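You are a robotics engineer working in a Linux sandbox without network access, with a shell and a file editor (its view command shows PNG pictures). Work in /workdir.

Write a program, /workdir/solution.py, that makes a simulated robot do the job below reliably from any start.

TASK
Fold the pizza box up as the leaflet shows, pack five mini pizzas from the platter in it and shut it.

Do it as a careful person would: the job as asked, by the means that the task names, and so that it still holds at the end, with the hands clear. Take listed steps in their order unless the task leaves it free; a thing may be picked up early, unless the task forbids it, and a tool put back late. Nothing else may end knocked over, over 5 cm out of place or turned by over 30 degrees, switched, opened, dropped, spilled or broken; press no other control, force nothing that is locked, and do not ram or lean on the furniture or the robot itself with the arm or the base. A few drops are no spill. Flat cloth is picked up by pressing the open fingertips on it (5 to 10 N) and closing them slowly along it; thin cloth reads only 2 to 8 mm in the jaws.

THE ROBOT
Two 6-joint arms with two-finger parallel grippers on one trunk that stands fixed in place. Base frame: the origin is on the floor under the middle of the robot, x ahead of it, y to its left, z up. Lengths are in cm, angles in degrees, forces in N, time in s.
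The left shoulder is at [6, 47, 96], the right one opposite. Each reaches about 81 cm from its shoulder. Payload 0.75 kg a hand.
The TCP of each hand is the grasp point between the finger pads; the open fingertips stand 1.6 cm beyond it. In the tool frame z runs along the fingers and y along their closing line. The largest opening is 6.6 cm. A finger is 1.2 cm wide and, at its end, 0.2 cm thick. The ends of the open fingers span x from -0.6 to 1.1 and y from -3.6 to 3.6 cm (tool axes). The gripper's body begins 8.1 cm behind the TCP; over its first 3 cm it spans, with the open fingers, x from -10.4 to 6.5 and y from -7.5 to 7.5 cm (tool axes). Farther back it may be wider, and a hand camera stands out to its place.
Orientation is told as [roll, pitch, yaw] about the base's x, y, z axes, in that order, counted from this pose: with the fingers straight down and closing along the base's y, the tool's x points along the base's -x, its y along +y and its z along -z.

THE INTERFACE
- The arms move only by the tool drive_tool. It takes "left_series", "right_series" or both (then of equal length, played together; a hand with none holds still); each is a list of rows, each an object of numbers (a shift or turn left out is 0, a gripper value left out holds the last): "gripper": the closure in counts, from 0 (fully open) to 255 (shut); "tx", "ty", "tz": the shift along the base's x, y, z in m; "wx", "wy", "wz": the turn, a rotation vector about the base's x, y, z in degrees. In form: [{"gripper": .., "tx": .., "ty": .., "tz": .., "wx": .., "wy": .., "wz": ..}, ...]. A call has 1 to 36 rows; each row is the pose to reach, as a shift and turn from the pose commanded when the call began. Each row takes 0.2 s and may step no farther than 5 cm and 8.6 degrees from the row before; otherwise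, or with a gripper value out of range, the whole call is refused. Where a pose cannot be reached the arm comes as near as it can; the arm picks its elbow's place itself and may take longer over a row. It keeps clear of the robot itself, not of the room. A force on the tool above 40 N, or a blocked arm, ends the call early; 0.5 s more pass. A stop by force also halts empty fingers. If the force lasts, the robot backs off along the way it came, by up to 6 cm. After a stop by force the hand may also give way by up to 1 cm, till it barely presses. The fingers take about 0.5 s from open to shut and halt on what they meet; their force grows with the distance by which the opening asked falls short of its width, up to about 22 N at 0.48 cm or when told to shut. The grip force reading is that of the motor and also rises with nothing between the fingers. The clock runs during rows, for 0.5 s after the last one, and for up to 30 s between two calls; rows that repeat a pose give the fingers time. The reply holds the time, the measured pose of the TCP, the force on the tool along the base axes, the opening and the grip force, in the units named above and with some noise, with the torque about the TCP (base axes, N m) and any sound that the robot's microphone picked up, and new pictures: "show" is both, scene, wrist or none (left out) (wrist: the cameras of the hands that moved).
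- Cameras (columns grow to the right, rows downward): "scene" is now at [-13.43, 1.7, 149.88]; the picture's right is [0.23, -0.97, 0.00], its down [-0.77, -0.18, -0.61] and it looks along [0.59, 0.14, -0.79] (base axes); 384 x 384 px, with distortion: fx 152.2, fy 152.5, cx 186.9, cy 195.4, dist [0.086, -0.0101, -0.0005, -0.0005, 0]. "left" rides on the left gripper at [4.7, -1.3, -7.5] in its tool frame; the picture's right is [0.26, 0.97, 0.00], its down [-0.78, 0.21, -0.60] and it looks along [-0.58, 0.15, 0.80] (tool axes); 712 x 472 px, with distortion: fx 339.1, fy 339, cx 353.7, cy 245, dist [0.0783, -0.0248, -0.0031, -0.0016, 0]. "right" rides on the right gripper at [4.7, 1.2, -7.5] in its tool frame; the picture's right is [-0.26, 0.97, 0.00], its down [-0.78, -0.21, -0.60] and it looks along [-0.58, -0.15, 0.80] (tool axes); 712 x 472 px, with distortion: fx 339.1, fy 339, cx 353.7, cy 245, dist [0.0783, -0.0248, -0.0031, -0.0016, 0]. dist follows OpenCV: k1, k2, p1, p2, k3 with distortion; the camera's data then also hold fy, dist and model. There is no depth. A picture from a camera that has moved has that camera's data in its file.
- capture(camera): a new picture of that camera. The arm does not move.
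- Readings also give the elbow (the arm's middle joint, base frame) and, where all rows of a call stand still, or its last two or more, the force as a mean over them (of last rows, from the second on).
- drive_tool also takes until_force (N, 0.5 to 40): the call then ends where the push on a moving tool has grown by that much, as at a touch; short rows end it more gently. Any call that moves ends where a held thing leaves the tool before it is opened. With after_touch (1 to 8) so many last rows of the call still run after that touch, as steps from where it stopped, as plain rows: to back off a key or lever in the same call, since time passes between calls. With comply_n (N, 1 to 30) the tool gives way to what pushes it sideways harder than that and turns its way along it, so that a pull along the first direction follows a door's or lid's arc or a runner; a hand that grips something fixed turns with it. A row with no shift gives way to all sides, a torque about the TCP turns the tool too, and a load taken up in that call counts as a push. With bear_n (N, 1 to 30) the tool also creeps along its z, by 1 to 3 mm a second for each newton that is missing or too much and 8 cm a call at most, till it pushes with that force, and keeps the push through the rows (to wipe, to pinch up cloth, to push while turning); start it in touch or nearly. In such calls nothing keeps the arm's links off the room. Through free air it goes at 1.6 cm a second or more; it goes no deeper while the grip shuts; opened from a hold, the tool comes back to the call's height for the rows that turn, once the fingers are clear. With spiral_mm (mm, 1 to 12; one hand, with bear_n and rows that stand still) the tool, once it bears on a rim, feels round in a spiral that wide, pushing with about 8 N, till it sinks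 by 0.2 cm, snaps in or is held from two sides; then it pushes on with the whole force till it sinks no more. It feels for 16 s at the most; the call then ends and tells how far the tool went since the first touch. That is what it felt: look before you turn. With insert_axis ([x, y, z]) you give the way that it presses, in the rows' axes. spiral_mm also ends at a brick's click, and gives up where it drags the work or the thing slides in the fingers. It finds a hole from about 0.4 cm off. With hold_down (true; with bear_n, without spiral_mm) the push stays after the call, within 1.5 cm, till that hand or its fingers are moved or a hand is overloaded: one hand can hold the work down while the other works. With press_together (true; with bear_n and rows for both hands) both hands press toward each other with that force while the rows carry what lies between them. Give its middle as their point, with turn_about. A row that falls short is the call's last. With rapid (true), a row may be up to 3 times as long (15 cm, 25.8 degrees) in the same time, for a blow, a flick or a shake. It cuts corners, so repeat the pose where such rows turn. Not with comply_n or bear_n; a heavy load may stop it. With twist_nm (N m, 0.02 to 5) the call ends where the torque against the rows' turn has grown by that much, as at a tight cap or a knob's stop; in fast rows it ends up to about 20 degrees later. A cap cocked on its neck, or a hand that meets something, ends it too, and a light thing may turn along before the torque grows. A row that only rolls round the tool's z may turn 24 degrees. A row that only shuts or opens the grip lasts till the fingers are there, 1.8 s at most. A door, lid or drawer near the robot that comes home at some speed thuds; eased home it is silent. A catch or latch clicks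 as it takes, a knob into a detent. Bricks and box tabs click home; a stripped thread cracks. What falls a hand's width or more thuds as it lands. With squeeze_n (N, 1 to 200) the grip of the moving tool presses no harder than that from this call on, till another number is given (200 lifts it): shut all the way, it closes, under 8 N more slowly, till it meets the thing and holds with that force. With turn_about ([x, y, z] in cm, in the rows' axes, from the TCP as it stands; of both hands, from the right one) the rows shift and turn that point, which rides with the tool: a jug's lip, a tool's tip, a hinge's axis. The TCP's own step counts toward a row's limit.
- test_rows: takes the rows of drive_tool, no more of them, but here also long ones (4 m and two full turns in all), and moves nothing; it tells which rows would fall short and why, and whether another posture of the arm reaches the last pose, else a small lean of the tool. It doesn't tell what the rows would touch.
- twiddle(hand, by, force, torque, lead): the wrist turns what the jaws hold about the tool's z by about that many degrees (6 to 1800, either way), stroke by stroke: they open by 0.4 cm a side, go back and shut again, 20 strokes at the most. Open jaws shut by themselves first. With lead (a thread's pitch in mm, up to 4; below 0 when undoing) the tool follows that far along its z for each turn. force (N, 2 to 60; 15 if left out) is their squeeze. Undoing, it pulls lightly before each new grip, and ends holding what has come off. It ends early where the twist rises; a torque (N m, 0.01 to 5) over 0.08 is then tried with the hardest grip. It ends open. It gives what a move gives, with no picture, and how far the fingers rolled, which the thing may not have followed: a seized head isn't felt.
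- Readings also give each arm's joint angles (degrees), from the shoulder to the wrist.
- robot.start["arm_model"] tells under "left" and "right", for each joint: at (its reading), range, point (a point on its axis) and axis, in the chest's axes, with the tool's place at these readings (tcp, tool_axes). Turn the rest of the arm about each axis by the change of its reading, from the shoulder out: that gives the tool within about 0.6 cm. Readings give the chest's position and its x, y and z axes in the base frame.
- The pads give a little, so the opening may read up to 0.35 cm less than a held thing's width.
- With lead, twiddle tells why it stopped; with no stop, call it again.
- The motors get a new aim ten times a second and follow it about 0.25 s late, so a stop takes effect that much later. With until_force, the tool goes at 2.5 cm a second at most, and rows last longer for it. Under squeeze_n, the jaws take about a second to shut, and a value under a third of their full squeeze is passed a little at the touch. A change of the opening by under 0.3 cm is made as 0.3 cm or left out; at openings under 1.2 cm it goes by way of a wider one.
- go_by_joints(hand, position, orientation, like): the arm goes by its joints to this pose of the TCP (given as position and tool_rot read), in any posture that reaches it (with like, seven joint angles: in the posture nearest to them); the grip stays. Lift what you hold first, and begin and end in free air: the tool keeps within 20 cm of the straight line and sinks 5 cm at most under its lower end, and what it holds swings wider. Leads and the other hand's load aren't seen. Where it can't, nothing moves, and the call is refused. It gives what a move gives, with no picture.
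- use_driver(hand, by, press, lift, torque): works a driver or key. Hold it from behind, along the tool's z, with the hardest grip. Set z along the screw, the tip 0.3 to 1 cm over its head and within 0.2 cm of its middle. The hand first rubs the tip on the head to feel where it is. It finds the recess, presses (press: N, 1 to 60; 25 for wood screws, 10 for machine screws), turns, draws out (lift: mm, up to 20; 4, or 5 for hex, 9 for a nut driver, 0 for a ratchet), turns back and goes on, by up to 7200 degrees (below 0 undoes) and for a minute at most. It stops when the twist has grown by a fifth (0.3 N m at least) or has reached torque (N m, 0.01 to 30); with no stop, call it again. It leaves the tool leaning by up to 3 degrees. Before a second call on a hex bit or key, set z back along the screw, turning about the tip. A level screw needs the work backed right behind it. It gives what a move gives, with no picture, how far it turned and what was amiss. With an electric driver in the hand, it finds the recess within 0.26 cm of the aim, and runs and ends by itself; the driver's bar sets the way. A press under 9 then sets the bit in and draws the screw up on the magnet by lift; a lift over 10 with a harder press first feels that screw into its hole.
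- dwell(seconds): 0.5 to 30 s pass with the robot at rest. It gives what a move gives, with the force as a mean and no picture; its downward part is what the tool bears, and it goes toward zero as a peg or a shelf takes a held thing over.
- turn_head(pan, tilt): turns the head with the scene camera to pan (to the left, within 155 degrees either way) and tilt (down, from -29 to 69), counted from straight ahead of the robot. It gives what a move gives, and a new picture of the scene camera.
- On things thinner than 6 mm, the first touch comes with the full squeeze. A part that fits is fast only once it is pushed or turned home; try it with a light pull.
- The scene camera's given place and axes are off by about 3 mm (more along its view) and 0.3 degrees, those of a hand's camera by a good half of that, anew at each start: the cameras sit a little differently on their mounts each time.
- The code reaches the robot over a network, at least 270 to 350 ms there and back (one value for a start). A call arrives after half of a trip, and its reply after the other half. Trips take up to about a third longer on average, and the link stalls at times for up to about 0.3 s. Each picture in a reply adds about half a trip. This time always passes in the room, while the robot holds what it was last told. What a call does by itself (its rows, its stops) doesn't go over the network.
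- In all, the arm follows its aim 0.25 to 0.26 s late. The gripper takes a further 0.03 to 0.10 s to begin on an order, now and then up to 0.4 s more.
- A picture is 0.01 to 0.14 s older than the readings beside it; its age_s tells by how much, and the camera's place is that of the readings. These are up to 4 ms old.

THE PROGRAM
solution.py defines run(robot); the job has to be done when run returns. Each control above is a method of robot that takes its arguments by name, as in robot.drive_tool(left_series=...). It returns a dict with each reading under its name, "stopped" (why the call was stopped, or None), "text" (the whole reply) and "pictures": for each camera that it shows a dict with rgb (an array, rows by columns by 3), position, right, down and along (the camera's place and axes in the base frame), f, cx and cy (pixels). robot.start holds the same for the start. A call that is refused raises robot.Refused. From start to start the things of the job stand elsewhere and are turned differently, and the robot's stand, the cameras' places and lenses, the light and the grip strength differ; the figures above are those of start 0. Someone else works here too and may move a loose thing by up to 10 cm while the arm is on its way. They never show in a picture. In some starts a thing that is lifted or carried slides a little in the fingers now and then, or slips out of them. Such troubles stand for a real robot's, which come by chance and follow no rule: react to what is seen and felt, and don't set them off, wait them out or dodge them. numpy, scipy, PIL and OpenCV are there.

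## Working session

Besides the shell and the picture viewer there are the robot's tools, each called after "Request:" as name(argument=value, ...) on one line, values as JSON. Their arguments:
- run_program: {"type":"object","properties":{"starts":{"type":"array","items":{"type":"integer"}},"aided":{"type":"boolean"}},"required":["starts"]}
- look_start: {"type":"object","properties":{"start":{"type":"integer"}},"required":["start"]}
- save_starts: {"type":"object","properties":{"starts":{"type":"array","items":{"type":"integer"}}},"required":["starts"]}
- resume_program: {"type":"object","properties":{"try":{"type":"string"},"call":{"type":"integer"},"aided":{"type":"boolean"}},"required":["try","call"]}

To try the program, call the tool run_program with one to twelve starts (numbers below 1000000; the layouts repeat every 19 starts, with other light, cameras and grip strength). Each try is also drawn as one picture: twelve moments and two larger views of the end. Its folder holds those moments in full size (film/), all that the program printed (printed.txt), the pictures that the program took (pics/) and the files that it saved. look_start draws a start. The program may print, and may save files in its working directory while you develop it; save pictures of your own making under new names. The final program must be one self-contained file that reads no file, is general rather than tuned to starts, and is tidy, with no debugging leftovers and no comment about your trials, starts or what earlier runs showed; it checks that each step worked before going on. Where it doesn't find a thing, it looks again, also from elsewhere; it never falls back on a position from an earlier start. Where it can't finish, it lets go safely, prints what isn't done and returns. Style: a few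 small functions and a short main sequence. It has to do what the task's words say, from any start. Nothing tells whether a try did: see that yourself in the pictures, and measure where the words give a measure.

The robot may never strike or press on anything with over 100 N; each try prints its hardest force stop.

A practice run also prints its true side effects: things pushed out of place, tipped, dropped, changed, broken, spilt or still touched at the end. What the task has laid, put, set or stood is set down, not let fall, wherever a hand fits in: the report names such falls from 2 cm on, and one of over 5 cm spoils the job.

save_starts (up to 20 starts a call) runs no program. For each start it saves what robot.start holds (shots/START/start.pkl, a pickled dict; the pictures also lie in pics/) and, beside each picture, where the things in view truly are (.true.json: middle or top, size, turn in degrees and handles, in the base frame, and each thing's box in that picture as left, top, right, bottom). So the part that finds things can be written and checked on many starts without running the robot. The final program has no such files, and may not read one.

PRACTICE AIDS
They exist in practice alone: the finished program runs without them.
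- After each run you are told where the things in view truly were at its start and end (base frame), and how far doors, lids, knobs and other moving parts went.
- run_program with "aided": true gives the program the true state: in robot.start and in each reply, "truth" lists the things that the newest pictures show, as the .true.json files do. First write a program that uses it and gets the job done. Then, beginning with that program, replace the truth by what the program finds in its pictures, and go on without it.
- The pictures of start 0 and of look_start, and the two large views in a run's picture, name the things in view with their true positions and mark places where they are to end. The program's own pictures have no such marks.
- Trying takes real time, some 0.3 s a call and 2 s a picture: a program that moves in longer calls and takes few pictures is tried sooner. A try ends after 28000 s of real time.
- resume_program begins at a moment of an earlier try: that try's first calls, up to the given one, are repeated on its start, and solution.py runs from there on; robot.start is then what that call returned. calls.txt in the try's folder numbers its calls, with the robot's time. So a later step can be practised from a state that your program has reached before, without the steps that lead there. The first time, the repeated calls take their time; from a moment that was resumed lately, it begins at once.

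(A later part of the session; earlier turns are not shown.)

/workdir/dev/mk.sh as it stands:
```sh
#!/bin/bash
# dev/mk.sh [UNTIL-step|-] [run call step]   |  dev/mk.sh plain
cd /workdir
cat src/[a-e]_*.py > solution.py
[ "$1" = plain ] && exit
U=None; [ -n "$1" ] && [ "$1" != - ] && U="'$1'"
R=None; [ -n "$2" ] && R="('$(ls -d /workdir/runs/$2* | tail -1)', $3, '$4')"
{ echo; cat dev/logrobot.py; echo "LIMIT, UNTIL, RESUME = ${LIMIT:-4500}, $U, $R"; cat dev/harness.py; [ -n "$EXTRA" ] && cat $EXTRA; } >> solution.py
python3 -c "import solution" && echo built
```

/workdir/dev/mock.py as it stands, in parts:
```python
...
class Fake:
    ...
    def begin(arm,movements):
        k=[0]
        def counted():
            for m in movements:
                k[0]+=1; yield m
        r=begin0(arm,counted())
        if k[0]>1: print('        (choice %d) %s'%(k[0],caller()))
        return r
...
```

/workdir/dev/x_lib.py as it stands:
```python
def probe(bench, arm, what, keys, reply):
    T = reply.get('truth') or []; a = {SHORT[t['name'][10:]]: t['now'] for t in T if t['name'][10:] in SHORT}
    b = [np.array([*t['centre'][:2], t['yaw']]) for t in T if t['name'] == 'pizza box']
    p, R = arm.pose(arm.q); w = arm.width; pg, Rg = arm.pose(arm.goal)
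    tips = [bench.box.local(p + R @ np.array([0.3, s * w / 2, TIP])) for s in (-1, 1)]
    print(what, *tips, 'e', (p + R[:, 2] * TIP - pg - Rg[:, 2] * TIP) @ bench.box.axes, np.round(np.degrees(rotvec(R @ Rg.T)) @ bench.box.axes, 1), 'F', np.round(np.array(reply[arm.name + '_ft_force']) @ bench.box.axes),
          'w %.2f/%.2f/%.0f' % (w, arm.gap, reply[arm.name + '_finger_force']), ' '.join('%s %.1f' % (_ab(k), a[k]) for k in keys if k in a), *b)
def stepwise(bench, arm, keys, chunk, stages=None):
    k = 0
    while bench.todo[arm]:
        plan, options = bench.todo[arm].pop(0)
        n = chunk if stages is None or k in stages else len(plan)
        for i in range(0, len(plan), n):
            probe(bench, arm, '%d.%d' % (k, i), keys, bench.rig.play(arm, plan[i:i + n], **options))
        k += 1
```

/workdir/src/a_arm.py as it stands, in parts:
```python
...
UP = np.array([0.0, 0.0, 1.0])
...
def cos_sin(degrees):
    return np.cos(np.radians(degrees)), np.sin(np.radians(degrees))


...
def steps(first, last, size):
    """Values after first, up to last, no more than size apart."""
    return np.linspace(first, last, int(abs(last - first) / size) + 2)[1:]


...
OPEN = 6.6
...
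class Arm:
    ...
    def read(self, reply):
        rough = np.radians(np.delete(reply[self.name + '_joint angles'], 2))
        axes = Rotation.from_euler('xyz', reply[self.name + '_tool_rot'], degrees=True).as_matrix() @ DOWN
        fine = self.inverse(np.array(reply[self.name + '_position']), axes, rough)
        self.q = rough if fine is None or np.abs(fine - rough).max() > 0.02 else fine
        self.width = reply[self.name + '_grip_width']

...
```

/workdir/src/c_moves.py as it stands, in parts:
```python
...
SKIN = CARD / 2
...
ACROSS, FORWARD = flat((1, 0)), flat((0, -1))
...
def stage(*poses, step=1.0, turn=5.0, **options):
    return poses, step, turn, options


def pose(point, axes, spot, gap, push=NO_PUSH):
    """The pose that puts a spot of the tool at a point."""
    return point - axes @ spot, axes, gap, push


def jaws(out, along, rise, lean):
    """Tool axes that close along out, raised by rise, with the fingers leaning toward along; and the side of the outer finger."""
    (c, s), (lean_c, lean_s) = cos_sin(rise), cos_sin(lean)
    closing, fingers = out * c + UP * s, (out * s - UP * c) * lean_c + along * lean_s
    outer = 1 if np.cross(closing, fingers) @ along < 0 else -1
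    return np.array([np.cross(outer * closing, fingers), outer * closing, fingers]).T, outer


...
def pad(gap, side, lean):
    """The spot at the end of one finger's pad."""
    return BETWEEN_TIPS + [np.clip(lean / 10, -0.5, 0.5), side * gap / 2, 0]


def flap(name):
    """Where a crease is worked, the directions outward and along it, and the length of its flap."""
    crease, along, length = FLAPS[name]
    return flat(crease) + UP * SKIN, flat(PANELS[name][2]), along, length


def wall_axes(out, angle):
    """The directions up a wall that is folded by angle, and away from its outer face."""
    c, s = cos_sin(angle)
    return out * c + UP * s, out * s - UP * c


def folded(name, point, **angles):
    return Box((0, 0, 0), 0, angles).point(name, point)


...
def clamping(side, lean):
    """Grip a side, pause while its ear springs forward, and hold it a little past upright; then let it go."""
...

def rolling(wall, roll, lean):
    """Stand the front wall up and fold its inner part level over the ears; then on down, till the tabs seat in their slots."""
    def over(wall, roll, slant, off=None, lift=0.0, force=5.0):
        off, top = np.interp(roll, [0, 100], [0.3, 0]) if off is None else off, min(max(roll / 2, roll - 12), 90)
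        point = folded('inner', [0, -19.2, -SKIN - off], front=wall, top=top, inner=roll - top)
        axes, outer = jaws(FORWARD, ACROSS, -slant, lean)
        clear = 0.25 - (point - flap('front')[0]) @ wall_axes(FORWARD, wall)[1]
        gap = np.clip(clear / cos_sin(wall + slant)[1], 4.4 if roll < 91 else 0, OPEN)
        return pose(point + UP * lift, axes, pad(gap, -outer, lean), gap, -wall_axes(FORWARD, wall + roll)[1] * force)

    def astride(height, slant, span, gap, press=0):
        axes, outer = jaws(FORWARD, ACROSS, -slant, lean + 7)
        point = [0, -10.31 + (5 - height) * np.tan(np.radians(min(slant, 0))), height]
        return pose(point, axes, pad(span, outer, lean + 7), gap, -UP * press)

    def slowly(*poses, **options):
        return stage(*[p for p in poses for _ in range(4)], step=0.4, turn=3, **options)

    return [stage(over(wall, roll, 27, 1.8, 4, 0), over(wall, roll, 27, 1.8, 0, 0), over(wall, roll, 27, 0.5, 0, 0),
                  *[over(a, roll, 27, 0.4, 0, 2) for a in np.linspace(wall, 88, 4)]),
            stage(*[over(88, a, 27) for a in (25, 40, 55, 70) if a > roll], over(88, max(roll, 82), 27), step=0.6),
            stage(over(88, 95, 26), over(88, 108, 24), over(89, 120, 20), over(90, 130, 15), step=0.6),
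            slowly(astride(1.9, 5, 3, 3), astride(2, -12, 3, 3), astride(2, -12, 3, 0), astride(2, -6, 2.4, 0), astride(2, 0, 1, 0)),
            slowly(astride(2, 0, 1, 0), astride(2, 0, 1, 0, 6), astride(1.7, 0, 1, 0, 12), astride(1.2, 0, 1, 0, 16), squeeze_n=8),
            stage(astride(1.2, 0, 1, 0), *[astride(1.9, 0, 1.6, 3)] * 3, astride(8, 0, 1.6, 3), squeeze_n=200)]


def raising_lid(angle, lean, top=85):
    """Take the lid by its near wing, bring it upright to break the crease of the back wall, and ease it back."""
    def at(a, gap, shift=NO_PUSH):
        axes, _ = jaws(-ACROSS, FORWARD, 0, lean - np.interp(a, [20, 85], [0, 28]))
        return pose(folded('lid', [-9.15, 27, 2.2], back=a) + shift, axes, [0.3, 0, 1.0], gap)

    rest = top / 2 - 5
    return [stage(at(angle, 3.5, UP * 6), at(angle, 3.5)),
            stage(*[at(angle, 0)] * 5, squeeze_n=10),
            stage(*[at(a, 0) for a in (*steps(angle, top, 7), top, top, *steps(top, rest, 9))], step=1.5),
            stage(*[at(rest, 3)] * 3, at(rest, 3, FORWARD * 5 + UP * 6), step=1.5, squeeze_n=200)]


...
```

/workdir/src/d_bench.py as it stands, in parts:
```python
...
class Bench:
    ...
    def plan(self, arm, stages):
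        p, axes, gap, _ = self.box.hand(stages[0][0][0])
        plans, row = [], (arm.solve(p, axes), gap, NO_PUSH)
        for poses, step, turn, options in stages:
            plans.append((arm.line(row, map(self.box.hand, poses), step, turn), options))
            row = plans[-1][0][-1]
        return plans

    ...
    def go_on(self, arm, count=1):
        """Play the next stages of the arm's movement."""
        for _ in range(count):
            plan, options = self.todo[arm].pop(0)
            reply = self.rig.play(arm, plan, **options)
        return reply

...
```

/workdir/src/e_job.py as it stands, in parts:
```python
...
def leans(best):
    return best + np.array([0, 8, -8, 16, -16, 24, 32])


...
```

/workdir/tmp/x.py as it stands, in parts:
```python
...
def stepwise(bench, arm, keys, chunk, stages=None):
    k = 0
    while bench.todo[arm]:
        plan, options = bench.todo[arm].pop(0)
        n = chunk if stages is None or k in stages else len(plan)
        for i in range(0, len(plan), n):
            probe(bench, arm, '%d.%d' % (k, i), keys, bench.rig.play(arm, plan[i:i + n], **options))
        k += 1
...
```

```bash
cd /workdir/dev; for r in 023 024 025; do echo == $r; cut -c1-200 ../runs/${r}_start12/printed.txt | head -34; done; sed -n '/^def tuck/,/^def /p' prim.py | head -50
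```

```text
== 023
1 roll 88 95 | r [ 0.05 -6.06  4.94] e[ 0.05  0.03 -0.09] F[-5 -4  5] w4.9/1| box [-0.1 -0.5  0.1] -1 t0 bear+:75 fear+:90 fear-:90 front:90 inner:10 side+:89 side-:92 top:85
2 roll 89 120 | r [ 0.17 -6.42  3.46] e[ 0.17 -0.07  0.09] F[-5 -4  6] w4.4/2| box [-0.1 -0.5  0.1] -1 t0 bear+:75 fear+:90 fear-:90 front:90 inner:21 side+:90 side-:92 top:98
3 roll 90 130 | r [ 0.17 -6.8   2.92] e[ 0.17 -0.05  0.17] F[-6 -5  8] w3.7/1| box [-0.1 -0.6  0.1] -1 t0 bear+:75 fear+:90 fear-:90 front:90 inner:32 side+:90 side-:92 top:98
stopped: stopped in row 2 (right hand): the held thing left the tool; the comma
5 tuck 1.8 15 3.2 | r [ 0.13 -7.19  2.77] e[0.13 0.03 0.15] F[7 6 1] w3.2/6| box [-0.1 -0.6  0.1] -2 t0 bear+:74 fear+:90 fear-:90 front:90 inner:38 side+:90 side-:92 top:98
stopped: stopped in row 2 (right hand): the held thing left the tool; the comma
7 tuck 1.8 16 2.6 | r [ 0.18 -7.79  2.76] e[0.18 0.04 0.25] F[ 5  5 -4] w2.6/5| box [ 0.  -0.5  0.2] -1 t0 bear+:74 fear+:90 fear-:90 front:89 inner:50 side+:90 side-:92 top:96
stopped: stopped in row 2 (right hand): the held thing left the tool; the comma
9 tuck 1.8 16 2.1 | r [ 0.19 -8.41  2.58] e[ 0.19 -0.02  0.23] F[ 8  9 -1] w1.9/6| box [ 0.  -0.5  0.2] -1 t0 bear+:74 fear+:90 fear-:90 front:89 inner:61 side+:90 side-:92 top:97
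10 tuck 1.8 14 1.5 | r [ 0.1  -8.49  2.57] e[0.1  0.19 0.36] F[-7 -8  9] w1.9/14| box [-0.1 -0.6  0.2] -2 t0 bear+:74 fear+:90 fear-:90 front:89 inner:62 side+:90 side-:92 top:97
11 tuck 1.8 10 0.0 | r [ 0.1  -8.51  2.58] e[0.1  0.51 0.55] F[-6 -5  8] w1.8/23| box [-0.1 -0.6  0.1] -2 t0 bear+:74 fear+:90 fear-:90 front:89 inner:62 side+:90 side-:92 top:97
12 tuck 1.8 5 0.0 | r [ 0.11 -8.39  2.57] e[0.11 0.51 0.64] F[-6 -7 10] w1.8/23| box [-0.1 -0.6  0.1] -2 t0 bear+:74 fear+:90 fear-:90 front:89 inner:62 side+:90 side-:92 top:97
13 tuck 1.8 0 0.0 | r [ 0.12 -8.36  2.49] e[0.12 0.51 0.69] F[-6 -8  9] w1.8/22| box [-0.1 -0.6  0.1] -2 t0 bear+:74 fear+:90 fear-:90 front:89 inner:62 side+:90 side-:92 top:97
14 tuck 1.2 0 0.0 | r [ 0.21 -8.26  2.45] e[0.21 0.59 1.25] F[ -9 -10  19] w1.9/11| box [ 0.  -0.6  0.1] -2 t0 bear+:74 fear+:90 fear-:90 front:89 inner:62 side+:90 side-:92 top:96
15 tuck 1.2 0 3.0 | r [-0.07 -7.19  1.06] e[-0.07 -0.02 -0.14] F[-7 -8  3] w3.0/1| box [ 0.  -0.6  0.2] -2 t0 bear+:74 fear+:90 fear-:90 front:89 inner:57 side+:90 side-:92 top:96
16 tuck 8.0 0 3.0 | r [-0.12 -7.21  7.79] e[-0.12 -0.06 -0.21] F[ 1  0 -4] w3.1/0| box [ 0.1 -0.5  0.3] -1 t1 bear+:74 fear+:74 fear-:89 front:52 inner:35 side+:72 side-:92 top:57
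17 ungrasp | l [-7.9   4.79  7.63] e[-0.18  0.15 -0.26] F[ 0  0 -5] w5.0/0| box [ 0.1 -0.5  0.2] -1 t0 bear+:74 fear+:74 fear-:76 front:52 inner:35 side+:72 side-:74 top:57
20 away | l [ 0.22 14.01 14.01] e[0.22 0.01 0.01] F[ 0 -1 -4] w6.6/0| r [ -3.4  -19.33  14.03] e[-0.05 -0.02  0.03] F[ 6  6 -1] w6.6/0| box [ 0.1 -0.5  0.2] -1 t0 bear+:74 bear-:84 fear+:74 fear-:76 f
MARK rolled 20
== 024
1 roll 88 95 | r [ 0.05 -6.06  4.94] e[ 0.05  0.03 -0.09] F[-5 -4  5] w4.9/1| box [-0.1 -0.5  0.1] -1 t0 bear+:75 fear-:90 front:90 inner:10 side+:89 side-:92 top:85
2 roll 89 120 | r [ 0.18 -6.4   3.46] e[ 0.18 -0.04  0.08] F[-6 -4  7] w4.4/1| box [-0.1 -0.5  0.1] -1 t0 bear+:75 fear-:90 front:90 inner:21 side+:90 side-:92 top:98
3 roll 90 130 | r [ 0.19 -6.76  2.91] e[ 0.19 -0.11  0.13] F[-7 -5  8] w3.9/1| box [-0.1 -0.5  0.1] -1 t0 bear+:75 fear-:90 front:90 inner:32 side+:90 side-:92 top:98
(left)
5 tuck 1.9 5 3.0 | r [ 0.26 -7.17  2.3 ] e[0.26 0.05 0.13] F[-6 -8  6] w3.0/2| box [-0.1 -0.6  0.1] -1 t0 bear+:74 fear-:90 front:90 inner:46 side+:90 side-:92 top:98
6 tuck 2.0 -12 3.0 | r [ 0.21 -7.5   1.59] e[0.21 0.31 0.26] F[-4 -8  6] w2.9/1| box [-0.1 -0.6  0.1] -1 t0 bear+:74 fear-:90 front:90 inner:57 side+:90 side-:92 top:98
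7 tuck 2.0 -12 0.0 | r [ 0.24 -7.97  1.65] e[0.24 0.13 0.26] F[-5 -8  7] w2.3/23| box [-0.1 -0.6  0.2] -1 t0 bear+:74 fear-:90 front:90 inner:79 side+:90 side-:92 top:84
8 tuck 2.0 -6 0.0 | r [ 0.42 -9.11  1.93] e[ 0.42 -0.25  0.11] F[ 9 11 -3] w0.9/23| box [ 0.  -0.4  0.1] -1 t0 bear+:74 fear-:90 front:90 inner:111 side+:90 side-:92 top:69
9 tuck 2.0 0 0.0 | r [ 0.07 -9.35  1.95] e[ 0.07 -0.07 -0.05] F[ 8 10 -3] w0.8/23| box [-0.1 -0.6  0.2] -2 t0 bear+:74 fear-:90 front:90 inner:112 side+:89 side-:92 top:68
10 tuck 2.0 5 0.0 | r [-0.   -9.32  1.98] e[-0.   -0.04 -0.11] F[ 8  9 -3] w0.9/24| box [-0.2 -0.7  0.2] -2 t0 bear+:74 fear-:90 front:90 inner:112 side+:89 side-:92 top:68
11 tuck 2.0 10 0.0 | r [-0.03 -9.32  2.01] e[-0.03 -0.04 -0.17] F[ 6  9 -1] w1.1/23| box [-0.2 -0.7  0.2] -2 t0 bear+:74 fear-:90 front:90 inner:112 side+:89 side-:92 top:66
12 tuck 2.0 15 0.0 | r [-0.03 -9.1   2.17] e[-0.03 -0.01 -0.16] F[ 6  9 -4] w1.3/23| box [-0.2 -0.7  0.2] -2 t0 bear+:74 fear-:90 front:90 inner:111 side+:89 side-:92 top:62
13 tuck 2.0 5 0.0 | r [ 0.18 -9.16  1.95] e[ 0.18 -0.19 -0.16] F[-6 -8  5] w1.0/23| box [ 0.  -0.6  0.2] -2 t0 bear+:74 fear-:90 front:90 inner:108 side+:89 side-:92 top:70
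14 tuck 2.0 0 0.0 | r [ 0.22 -9.21  1.85] e[ 0.22 -0.05 -0.15] F[-6 -9  4] w0.9/23| box [ 0.  -0.6  0.2] -2 t0 bear+:74 fear-:90 front:90 inner:108 side+:89 side-:92 top:70
15 tuck 2.0 -6 0.0 | r [ 0.13 -9.4   1.81] e[ 0.13  0.13 -0.08] F[-6 -7  4] w0.9/23| box [-0.1 -0.7  0.2] -2 t0 bear+:74 fear-:90 front:90 inner:109 side+:88 side-:92 top:71
16 tuck 2.0 -12 0.0 | r [ 0.09 -9.31  1.76] e[0.09 0.39 0.02] F[-5 -7  3] w1.1/23| box [-0.1 -0.7  0.2] -2 t0 bear+:74 fear-:90 front:90 inner:109 side+:88 side-:92 top:71
17 tuck 2.0 0 0.0 | r [ 0.05 -9.41  1.75] e[ 0.05 -0.21 -0.25] F[ 7  8 -3] w0.8/24| box [-0.1 -0.7  0.2] -2 t0 bear+:74 fear-:90 front:90 inner:111 side+:88 side-:92 top:69
18 tuck 1.9 0 3.0 | r [-0.05 -7.32  1.47] e[-0.05 -0.14 -0.43] F[-4 -8  1] w3.0/4| box [-0.1 -0.7  0.2] -2 t0 bear+:74 fear-:90 front:88 inner:87 side+:88 side-:92 top:66
19 tuck 8.0 0 3.0 | r [-0.03 -7.32  7.88] e[-0.03 -0.05 -0.12] F[ 2  2 -5] w2.9/0| box [ 0.1 -0.6  0.3] -1 t1 back:1 bear+:74 fear-:90 front:53 inner:58 side+:82 side-:92 top:50
20 ungrasp | l [-7.88  4.82  7.61] e[-0.11  0.2  -0.27] F[ 1  0 -4] w5.0/0| box [ 0.1 -0.6  0.2] -1 t0 bear+:74 fear-:80 front:52 inner:57 side+:80 side-:81 top:50
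23 away | l [ 0.17 14.04 13.94] e[ 0.17  0.04 -0.06] F[ 1 -1 -4] w6.6/0| r [ -3.38 -19.31  14.11] e[-0.04  0.01  0.11] F[ 7  5 -1] w6.5/0| box [ 0.1 -0.6  0.2] -1 t0 bear+:74 bear-:84 fear+:80 fear-:8
MARK rolled 23
== 025
1 roll 88 95 | r [ 0.05 -6.06  4.94] e[ 0.05  0.03 -0.09] F[-5 -4  5] w4.9/1| box [-0.1 -0.5  0.1] -1 t0 bear+:75 fear-:90 front:90 inner:10 side+:89 side-:92 top:85
2 roll 89 120 | r [ 0.18 -6.4   3.46] e[ 0.18 -0.04  0.08] F[-6 -4  7] w4.4/1| box [-0.1 -0.5  0.1] -1 t0 bear+:75 fear-:90 front:90 inner:21 side+:90 side-:92 top:98
3 roll 90 130 | r [ 0.19 -6.76  2.91] e[ 0.19 -0.11  0.13] F[-7 -5  8] w3.9/1| box [-0.1 -0.5  0.1] -1 t0 bear+:75 fear-:90 front:90 inner:32 side+:90 side-:92 top:98
(left)
5 tuck 1.9 5 3.0 | r [ 0.26 -7.17  2.3 ] e[0.26 0.05 0.13] F[-6 -8  6] w3.0/2| box [-0.1 -0.6  0.1] -1 t0 bear+:74 fear-:90 front:90 inner:46 side+:90 side-:92 top:98
6 tuck 2.0 -12 3.0 | r [ 0.21 -7.5   1.59] e[0.21 0.31 0.26] F[-4 -8  6] w2.9/1| box [-0.1 -0.6  0.1] -1 t0 bear+:74 fear-:90 front:90 inner:57 side+:90 side-:92 top:98
7 tuck 2.0 -12 0.0 | r [ 0.24 -7.97  1.65] e[0.24 0.13 0.26] F[-5 -8  7] w2.3/23| box [-0.1 -0.6  0.2] -1 t0 bear+:74 fear-:90 front:90 inner:79 side+:90 side-:92 top:84
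8 tuck 2.0 -6 0.0 | r [ 0.42 -9.11  1.93] e[ 0.42 -0.25  0.11] F[ 9 11 -3] w0.9/23| box [ 0.  -0.4  0.1] -1 t0 bear+:74 fear-:90 front:90 inner:111 side+:90 side-:92 top:69
9 tuck 2.0 0 0.0 | r [ 0.07 -9.35  1.95] e[ 0.07 -0.07 -0.05] F[ 8 10 -3] w0.8/23| box [-0.1 -0.6  0.2] -2 t0 bear+:74 fear-:90 front:90 inner:112 side+:89 side-:92 top:68
MARK closed 9
10 light | r [ 0.04 -9.32  1.96] e[ 0.04 -0.09 -0.04] F[ 5  7 -4] w0.9/8| box [-0.1 -0.7  0.2] -2 t0 bear+:74 fear-:90 front:90 inner:112 side+:89 side-:92 top:68
11 press 6 | r [-0.03 -9.41  1.84] e[-0.03 -0.17 -0.16] F[-5 -4 14] w0.9/8| box [-0.2 -0.7  0.2] -2 t0 bear+:74 fear-:90 front:90 inner:101 side+:89 side-:92 top:79
12 press 12 | r [-0.05 -9.46  1.04] e[-0.05 -0.22 -0.86] F[1 2 9] w0.9/7| box [-0.2 -0.8  0.2] -2 t0 bear+:74 fear-:90 front:90 inner:100 side+:89 side-:92 top:80 heard: click, click
13 press 16 | r [-0.11 -9.44  0.77] e[-0.11 -0.23 -0.93] F[ 0  0 12] w0.9/7| box [-0.2 -0.8  0.2] -2 t0 bear+:74 fear-:90 front:90 inner:100 side+:89 side-:92 top:80
14 press 18 | r [-0.15 -9.43  0.47] e[-0.14 -0.21 -0.93] F[ 2  2 14] w0.9/7| box [-0.2 -0.8  0.2] -2 t0 bear+:74 fear-:90 front:90 inner:100 side+:89 side-:92 top:80
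15 hard | r [-0.14 -9.48  0.46] e[-0.14 -0.22 -0.94] F[-5 -4 16] w0.9/23| box [-0.2 -0.8  0.2] -2 t0 bear+:74 fear-:90 front:90 inner:100 side+:89 side-:92 top:80
9.4, 0.0, 114.7, 48.2, 25.7, -80.4]
left_elbow: [19.7, 32.49, 119.21]
right_position: [41.2, -3.82, 76.07]
right_tool_rot: [-2.5, -11.5, -0.9]
right_ft_force: [-4.5, -4.6, 15.8]
right_mean force: [-2.67, -3.43, 15.89]
right_torque: [0.22, -0.09, -0.02]
right_grip_width: 0.86
right_finger_force: 23.4
right_joint angles: [54.7, 52.6, 0.0, 64.9, -12.7, 58.7, 62.0]
right_elbow: [21.9, -24.59, 109.5]
right joints allow a turn about the tool's z of: [110.0, -230.0]
chest position: [-0.02, -0.01, 96.0]
chest axes: [[1.0, 0.0, 0.0002], [0.0, 1.0, 0.0], [-0.0002, 0.0, 1.0]]
head pan, tilt: [-8.0, 59.3]
16 tuck 1.9 0 3.0 | r [ 0.08 -7.1   2.1 ] e[0.08 0.07 0.2 ] F[-3 -5 -2] w3.0/0| box [ 0.  -0.6  0.2] -2 t0 bear+:74 fear-:90 front:90 inner:99 side+:89 side-:92 top:80
17 tuck 8.0 0 3.0 | r [-0.02 -7.15  7.85] e[-0.02  0.02 -0.15] F[ 1  2 -3] w3.0/0| box [ 0.  -0.5  0.2] -1 t0 bear+:74 fear-:90 front:90 inner:99 side+:89 side-:92 top:80
18 ungrasp | l [-7.78  4.67  7.64] e[ 0.    0.05 -0.24] F[-1  0 -4] w5.0/0| box [ 0.  -0.5  0.2] -1 t0 bear+:74 fear-:90 front:90 inner:99 side+:89 side-:92 top:80
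def tuck(D, a, gamma, steps, u=0.0):
    box = D.box
    for z, beta, g, kw in steps:
        R, k = orient(box, (0, -1), (1, 0), -beta, gamma); a.side = -k
        p = put(box, [u, -10.31 + (5 - z) * np.tan(np.radians(min(beta, 0))), z], R, padtip(g if g else a.width + 0.1, k, gamma), g)
        D.go(a, [p] * 2, 'tuck %.1f %d %.1f' % (z, beta, g), 0.4, 3, **kw)

def curl(D, a, name, h, d, e, Ln, gam, phi1, sq=12, press=16, shut=(), th0=None, stops=()):
def tuck_flap(D, L, Rr, b=2.5, a=2.8, tau0=158):
    box = D.upd(); th0 = D.ang('flap')
    def V(tau, th, off=0.0, f=0.0, a=a):
        F = frames(dict(back=88, lid=tau - 88, flap=th))
        B = F['flap'][0] @ np.array([0, 34.3 + b, -0.15 - off]) + F['flap'][1]
        g = 5.5; R, k = orient(box, (0, 1), (1, 0), 40, 3); Rr.side = -k
        return put(box, B, R, padtip(g, -k, 3), g) + Fb(box, [0, f, 0])
    p = V(tau0, th0, 0.5)
    D.fly({Rr: (p[0] - p[1][:, 2] * 5, p[1], p[2])}, 'before')
    D.go(Rr, [p, V(tau0, th0, 0), V(tau0, th0 + 10, 0)], 'take')
    R = tool(np.degrees(box[3]) - 80, 8); S = lambda v, z, f=0: put(box, [0, v, z], R, np.array([-0.25, 0, 1.6]), 0.0) + Fb(box, [0, -f, 0])
    p, Rl = L.pose(L.goal); D.go(L, [(p + rz(box[3]) @ np.array([0, 3, 3.]), Rl, 0.0)], 'off', 1.5); D.upd()
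    D.fly({L: S(15, 10)[:3]}, 'behind'); D.go(L, [S(12, 3.6), S(10.5, 3.6)], 'stop', show='both')
    for tau, th, f in ((160, 75, 1), (161, 88, 2), (162, 100, 3), (166, 102, 3), (170, 102, 3), (173, 100, 3)):
        D.rig.play({Rr: line(Rr, [V(tau, th, f=f)] * 2, 0.3, 2), L: line(L, [S(10.5, 3.6, f)] * 2, 0.3)}); D.rep('tuck %d %d' % (tau, th))
    D.rig.take(D.robot.capture(camera='right'))
    p = V(173, 75); D.rig.play({Rr: line(Rr, [p, p], 0.3, 2), L: line(L, [S(10.5, 3.6)] * 2, 0.3)}); D.rep('ease')
    D.go(Rr, [(p[0] + rz(box[3]) @ np.array([0, -3, 5]), p[1], p[2])], 'off', 1.5); D.upd()
    Rh = tool(np.degrees(box[3]) + 70, 30, 0); Rr.side = 0
    D.fly({Rr: at(box, [0, -7, 12], Rh)}, 'above')
    D.go(Rr, [at(box, [0, -7, 5.1], Rh), at(box, [0, -7, 5.1], Rh) + Fb(box, [0, 0, -5])], 'press', 0.5)
    D.up(Rr, 8); D.go(L, [S(13, 4), S(14, 12)], 'away', 1.5)
    for _ in range(2): D.rig.take(D.robot.dwell(seconds=20)); D.rig.take(D.robot.capture(camera='scene')); D.rep('dwell', '')
```

```bash
cd /workdir; python3 - <<'EOF'
s=open('src/c_moves.py').read()
new='''def rolling(wall, roll, lean):
    """Stand the front wall up and fold its inner part level over the ears; crease the narrow top hard; then pinch both walls together."""
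    def over(wall, roll, slant, lever=3.56, force=5.0, off=None, lift=0.0):
        off, top = np.interp(roll, [0, 100], [0.3, 0]) if off is None else off, min(max(roll / 2, roll - 12), 96)
        point = folded('inner', [0, -15.64 - lever, -SKIN - off], front=wall, top=top, inner=roll - top)
        axes, outer = jaws(FORWARD, ACROSS, -slant, lean)
        clear = 0.2 - (point - flap('front')[0]) @ wall_axes(FORWARD, wall)[1]
        gap = np.clip(clear / cos_sin(wall + slant)[1], 4.4 if roll < 83 else 0, OPEN)
        return pose(point + UP * lift, axes, pad(gap, -outer, lean), gap, -wall_axes(FORWARD, wall + roll)[1] * force)

    inward = [over(90, 84, 27, lever, 5) for lever in steps(3.56, 1.6, 0.35)]
    outward = [over(90, *way) for way in np.linspace((112, 25, 1.6, 11), (130, 15, 3.5, 5), 7)]
    pinch = [astride(1.9, 5, 3, 3, lean), *[astride(2, slant, span, gap, lean) for slant, span, gap in ((-12, 3, 3), (-12, 3, 0), (-6, 2.4, 0), (0, 1, 0))]]
    return [stage(over(wall, roll, 27, 3.56, 0, 1.8, 4), over(wall, roll, 27, 3.56, 0, 1.8), over(wall, roll, 27, 3.56, 0, 0.5),
                  *[over(a, roll, 27, 3.56, 2, 0.4) for a in np.linspace(wall, 88, 4)]),
            stage(*[over(88, a, 27) for a in (25, 40, 55, 70) if a > roll], over(88, max(roll, 82), 27), step=0.6),
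            stage(*inward, *[over(90, a, 26, 1.6, 11) for a in (*steps(84, 112, 4), 112, 112)], *outward, step=0.6),
            stage(*[p for p in pinch for _ in range(4)], step=0.4, turn=3)]


def astride(height, slant, span, gap, lean, press=0):
    """A pose with one finger on either side of the rolled front wall."""
    axes, outer = jaws(FORWARD, ACROSS, -slant, lean + 7)
    point = [0, -10.31 + (5 - height) * np.tan(np.radians(min(slant, 0))), height]
    return pose(point, axes, pad(span, outer, lean + 7), gap, -UP * press)


def seating(lean, squeeze):
    """Let the pinching pads drag the inner wall down, so that its tabs go into their slots; then slide up again under a light grip."""
    def at(height, press=0):
        return astride(height, 0, 1, 0, lean, press)

    return [stage(at(2), at(2), at(2), *[at(h, squeeze * k) for h, k in ((2, 0.8), (1.8, 1.4), (1.5, 1.6)) for _ in range(4)], squeeze_n=squeeze),
            stage(at(1.5), at(1.5), at(1.5), at(2), at(2), squeeze_n=6)]


'''
i,j=s.index('def rolling('),s.index('def raising_lid')
s=s[:i]+new+s[j:]
open('src/c_moves.py','w').write(s)
EOF
cat dev/x_lib.py > tmp/x.py; cat >> tmp/x.py <<'EOF'
def roll_front(bench):
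    K = ['front', 'top', 'inner', 'side-', 'side+', 'front ear-', 'front ear+']; R = bench.right
    def clamp(side):
        bench.begin(bench.left, (clamping(side, lean) for lean in leans(25)))
        bench.go_on(bench.left)
    angles = bench.box.angles
    clamp(1)
    bench.begin(R, (rolling(angles['front'] - 3, angles['top'] + angles['inner'], lean) for lean in leans(5)))
    bench.go_on(R, 2)
    clamp(-1)
    stepwise(bench, R, K, 6)
    for sq in (8, 14, 20):
        bench.todo[R] = bench.plan(R, seating(5, sq)); bench.rig.heard = ''
        stepwise(bench, R, K, 4, (0,))
        if 'click' in bench.rig.heard: break
    bench.todo[R] = bench.plan(R, [stage(*[astride(1.9, 0, 1.6, 3, 5)] * 4, astride(8, 0, 1.6, 3, 5), squeeze_n=200)])
    stepwise(bench, R, K, 36)
STEPS = [roll_front]
EOF
EXTRA=tmp/x.py dev/mk.sh - 043_start12 125 roll_front
```

```text
built
```

Request:
resume_program(try="043_start12", call=125, aided=true)

```text
start 12: the program ran to its end; ended at 454 s after 44 calls; force stops 0; side effects: none; picture: runs/048_start12/film.png
truly, at the start (base frame, cm): pizza box middle [40.1, 6.6, 74.1], turned -1.0 degrees; mini pizza middle [35.9, -25.5, 76.0], turned -84.0 degrees; pizza box inside top [40.1, 6.8, 74.3], turned -1.0 degrees; mini pizza middle [43.7, -29.0, 76.0], turned 136.0 degrees; mini pizza middle [28.6, -31.5, 76.0], turned -14.0 degrees; mini pizza middle [44.2, -38.4, 76.0], turned 66.0 degrees; mini pizza middle [36.4, -35.0, 76.0], turned -154.0 degrees; pizza box left front ear middle [27.9, -5.9, 74.1], turned to -0.0 degrees (shut 90.0, open 0.0); pizza box left side middle [28.1, 6.8, 74.1], turned to 0.0 degrees (shut 90.0, open 0.0); pizza box front wall middle [39.9, -6.0, 74.1], turned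 to -0.0 degrees (shut 90.0, open 0.0); pizza box wall top middle [39.9, -8.7, 74.1], turned to -0.0 degrees (shut 90.0, open 0.0); pizza box inner wall middle [39.9, -11.4, 74.1], turned to 0.0 degrees (shut 90.0, open 0.0); pizza box left back ear middle [28.3, 19.3, 74.1], turned to 0.0 degrees (shut 90.0, open 0.0); pizza box right front ear middle [52.0, -6.3, 74.1], turned to -0.0 degrees (shut 90.0, open 0.0); pizza box back wall middle [40.3, 19.2, 74.1], turned to -0.0 degrees (shut 90.0, open 0.0); pizza box right side middle [52.2, 6.4, 74.1], turned to 0.0 degrees (shut 90.0, open 0.0)
truly, at the end (base frame, cm): pizza box middle [40.9, 5.5, 74.2], turned -1.0 degrees; mini pizza middle [35.9, -25.5, 76.0], turned -84.0 degrees; pizza box inside top [40.9, 5.7, 74.3], turned -1.0 degrees; mini pizza middle [43.7, -29.0, 76.0], turned 136.0 degrees; mini pizza middle [28.6, -31.5, 76.0], turned -14.0 degrees; mini pizza middle [44.2, -38.4, 76.0], turned 66.0 degrees; mini pizza middle [36.4, -35.0, 76.0], turned -154.0 degrees; pizza box left lid wing middle [30.2, 30.6, 74.2], turned to 0.3 degrees (shut 90.0, open 0.0); platter middle [38.1, -31.1, 74.6], turned 66.0 degrees; pizza box left back ear middle [33.4, 15.4, 77.1], turned to 90.4 degrees (shut 90.0, open 0.0); pizza box lid middle [41.3, 30.1, 74.1], turned to 0.0 degrees (shut 90.0, open 0.0); pizza box lid flap middle [41.4, 41.7, 74.2], turned to 0.0 degrees (shut 90.0, open 0.0); pizza box back wall middle [41.1, 18.1, 74.2], turned to -0.0 degrees (shut 90.0, open 0.0); pizza box right back ear middle [48.7, 15.1, 77.2], turned to 92.9 degrees (shut 90.0, open 0.0); pizza box right lid wing middle [52.3, 30.3, 74.2], turned to 0.0 degrees (shut 90.0, open 0.0); pizza box wall top middle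 [40.7, -7.6, 78.2], turned to 54.7 degrees (shut 90.0, open 0.0)
truly, parts that move: pizza box left front ear turns from 90 (shut) to 0 (open) degrees: -0 at the start, -0 to 113.4 on the way, 76.5 at the end; pizza box left side turns from 90 (shut) to 0 (open) degrees: 0 at the start, 0 to 92 on the way, 75.9 at the end; pizza box front wall turns from 90 (shut) to 0 (open) degrees: -0 at the start, -0 to 90.5 on the way, 51.3 at the end; pizza box wall top turns from 90 (shut) to 0 (open) degrees: -0 at the start, -0 to 97.5 on the way, 54.7 at the end; pizza box inner wall turns from 90 (shut) to 0 (open) degrees: 0 at the start, 0 to 79.6 on the way, 44.6 at the end; pizza box left back ear turns from 90 (shut) to 0 (open) degrees: 0 at the start, 0 to 90.5 on the way, 90.4 at the end; pizza box right front ear turns from 90 (shut) to 0 (open) degrees: -0 at the start, -0 to 97.3 on the way, 78.7 at the end; pizza box back wall turns from 90 (shut) to 0 (open) degrees: -0 at the start, -0 to 0.5 on the way, -0 at the end
END [40.9  5.5 -1. ] wing- 0 be- 90 lid 0 flap 0 back -0 be+ 93 wing+ 0 top 55
```

```bash
cd /workdir; cat runs/048*/dev.txt | sed -E 's/ +/ /g; s/ 0\./ ./g; s/-0\./-./g; s/ e \[[^]]*\] \[[^]]*\]//' | cut -c1-200
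```

```text
== roll_front at #125
0.0 [ .39 -10.02 4.81] [ .37 -7.63 6.04] F [5. 7. 1.] w 2.69/2.71/0 front 87.5 top 63.8 inner 7.6 side- 91.9 side+ 86.7 fe- 89.6 fe+ 89.3 [41. 5.8 . ]
0.6 [ .35 -10.67 3.71] [ .36 -8.14 4.93] F [-6. -3. 17.] w 2.81/2.74/3 front 78.5 top 93.8 inner 11.8 side- 91.9 side+ 90.0 fe- 89.6 fe+ 89.0 [41. 5.8 . ]
0.12 [ .38 -10.63 3.79] [ .39 -8.09 4.89] F [-11. -8. 20.] w 2.77/2.92/2 front 78.9 top 93.1 inner 13.3 side- 92.0 side+ 90.1 fe- 89.6 fe+ 89.3 [41. 5.8 . ]
0.18 [ 1.05 -10.35 3.3 ] [ 1.03 -6.72 4.33] F [-10. -11. 19.] w 3.78/3.78/0 front 85.4 top 92.6 inner 17.7 side- 91.7 side+ 91.8 fe- 89.5 fe+ 97.3 [41. 5.8 . ]
 #139 stopped in row 6 (right hand): the held thing left the tool; the commanded pose is now the measured one
1.0 [ 1.02 -9.94 2.82] [ 1.03 -7.1 3.11] F [3. 2. 4.] w 2.85/3.00/1 front 88.1 top 97.3 inner 38.8 side- 91.6 side+ 90.0 fe- 89.6 fe+ 89.5 [41. 5.8 . ]
1.6 [ .89 -10.2 3.22] [ .92 -7.32 2.98] F [-4. -4. 6.] w 2.89/3.00/2 front 88.2 top 97.5 inner 42.4 side- 91.6 side+ 90.0 fe- 89.6 fe+ 89.5 [41. 5.7 -1. ]
1.12 [ .77 -10.25 3.13] [ .79 -8.25 2.75] F [-3. -4. 7.] w 2.03/0.00/23 front 89.4 top 94.1 inner 65.0 side- 91.6 side+ 89.7 fe- 89.6 fe+ 90.0 [40.9 5.6 -1. ]
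1.18 [ .75 -10.11 3.12] [ .78 -8.4 2.98] F [ 8. 11. -1.] w 1.72/0.00/15 front 89.4 top 90.3 inner 70.3 side- 91.6 side+ 89.2 fe- 89.6 fe+ 89.6 [40.9 5.6 -1. ]
1.24 [ .64 -10.13 3.12] [ .66 -8.65 3.15] F [ 8. 12. -2.] w 1.48/0.00/22 front 88.6 top 88.7 inner 73.8 side- 91.6 side+ 89.1 fe- 89.6 fe+ 89.5 [40.9 5.5 -1. ]
1.30 [ .63 -10.15 3.11] [ .65 -8.67 3.15] F [ 8. 11. -2.] w 1.48/0.00/23 front 88.6 top 88.5 inner 74.0 side- 91.6 side+ 89.1 fe- 89.6 fe+ 89.5 [40.9 5.5 -1. ]
0.0 [ .65 -10.2 3.14] [ .66 -8.68 3.18] F [ 1. 3. 10.] w 1.52/0.00/8 front 88.6 top 88.4 inner 74.2 side- 91.6 side+ 89.0 fe- 89.6 fe+ 89.5 [40.8 5.5 -1. ]
0.4 [ .66 -10.19 3.13] [ .67 -8.67 3.17] F [ 2. 2. 19.] w 1.52/0.00/8 front 88.6 top 88.4 inner 74.2 side- 91.6 side+ 89.0 fe- 89.6 fe+ 89.5 [40.8 5.5 -1. ]
0.8 [ .67 -10.19 2.76] [ .68 -8.55 2.81] F [-3. -2. 17.] w 1.64/0.00/8 front 88.6 top 88.5 inner 74.1 side- 91.6 side+ 89.0 fe- 89.6 fe+ 89.5 [40.8 5.5 -1. ]
0.12 [ .67 -10.19 2.73] [ .68 -8.55 2.78] F [-2. -2. 19.] w 1.64/0.00/8 front 88.6 top 88.5 inner 74.1 side- 91.6 side+ 89.0 fe- 89.6 fe+ 89.5 [40.8 5.5 -1. ]
1.0 [ .45 -10.35 2.71] [ .47 -8.67 2.74] F [ 1. 1. -6.] w 1.68/0.00/8 front 88.6 top 88.4 inner 74.2 side- 91.6 side+ 89.0 fe- 89.6 fe+ 89.5 [40.7 5.3 -2. ]
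0.0 [ .41 -10.38 2.74] [ .42 -8.74 2.77] F [-1. . 8.] w 1.64/0.00/13 front 88.6 top 88.1 inner 74.6 side- 91.6 side+ 89.0 fe- 89.6 fe+ 89.5 [40.7 5.3 -2. ]
0.4 [ .42 -10.39 2.74] [ .43 -8.75 2.77] F [ . . 12.] w 1.64/0.00/13 front 88.6 top 88.0 inner 74.8 side- 91.6 side+ 89.0 fe- 89.6 fe+ 89.5 [40.7 5.3 -2. ]
0.8 [ .43 -10.39 2.74] [ .44 -8.75 2.77] F [ 1. 2. 20.] w 1.64/0.00/12 front 88.6 top 88.0 inner 74.9 side- 91.6 side+ 89.0 fe- 89.6 fe+ 89.5 [40.7 5.3 -2. ]
0.12 [ .44 -10.36 2.69] [ .46 -8.73 2.73] F [-5. -3. 26.] w 1.64/0.00/13 front 88.6 top 88.0 inner 74.9 side- 91.6 side+ 89.0 fe- 89.6 fe+ 89.5 [40.7 5.3 -2. ]
0.16 [ .44 -10.35 2.68] [ .46 -8.72 2.72] F [-4. -3. 27.] w 1.64/0.00/13 front 88.6 top 88.0 inner 74.9 side- 91.6 side+ 89.0 fe- 89.6 fe+ 89.5 [40.7 5.3 -2. ]
1.0 [ .4 -10.38 2.52] [ .41 -8.62 2.55] F [ 2. 5. -7.] w 1.76/0.00/6 front 88.6 top 87.8 inner 75.1 side- 91.6 side+ 89.0 fe- 89.6 fe+ 89.5 [40.7 5.3 -2. ]
0.0 [ .26 -10.53 2.44] [ .28 -8.85 2.46] F [0. 3. 8.] w 1.68/0.00/18 front 88.6 top 85.8 inner 78.2 side- 91.5 side+ 88.9 fe- 89.6 fe+ 89.5 [40.6 5.2 -2. ]
0.4 [ .27 -10.54 2.44] [ .29 -8.86 2.46] F [ 2. 5. 15.] w 1.68/0.00/17 front 88.6 top 85.5 inner 78.6 side- 91.5 side+ 88.8 fe- 89.6 fe+ 89.5 [40.6 5.2 -2. ]
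0.8 [ .29 -10.54 2.44] [ .31 -8.86 2.47] F [-1. 1. 28.] w 1.68/0.00/16 front 88.6 top 85.4 inner 78.9 side- 91.5 side+ 88.8 fe- 89.6 fe+ 89.5 [40.6 5.2 -2. ]
0.12 [ .3 -10.54 2.42] [ .33 -8.86 2.45] F [-2. -. 33.] w 1.68/0.00/16 front 88.6 top 85.2 inner 79.1 side- 91.6 side+ 88.8 fe- 89.6 fe+ 89.5 [40.6 5.2 -2. ]
0.16 [ .3 -10.54 2.41] [ .33 -8.86 2.44] F [-2. -1. 32.] w 1.68/0.00/16 front 88.6 top 85.1 inner 79.3 side- 91.6 side+ 88.8 fe- 89.6 fe+ 89.5 [40.6 5.2 -2. ]
1.0 [ .24 -10.51 2.15] [ .25 -8.64 2.17] F [ 1. 5. -8.] w 1.87/0.00/6 front 88.6 top 84.8 inner 79.6 side- 91.6 side+ 88.8 fe- 89.6 fe+ 89.5 [40.7 5.2 -2. ]
0.0 [ .44 -11.03 8.49] [ .41 -8.07 8.52] F [ . 1. -5.] w 2.96/3.00/0 front 51.4 top 54.8 inner 44.7 side- 91.8 side+ 74.6 fe- 88.5 fe+ 78.8 [40.9 5.5 -1. ]
END [40.9 5.5 -1. ] wing- 0 be- 90 lid 0 flap 0 back -0 be+ 93 wing+ 0 top 55
```

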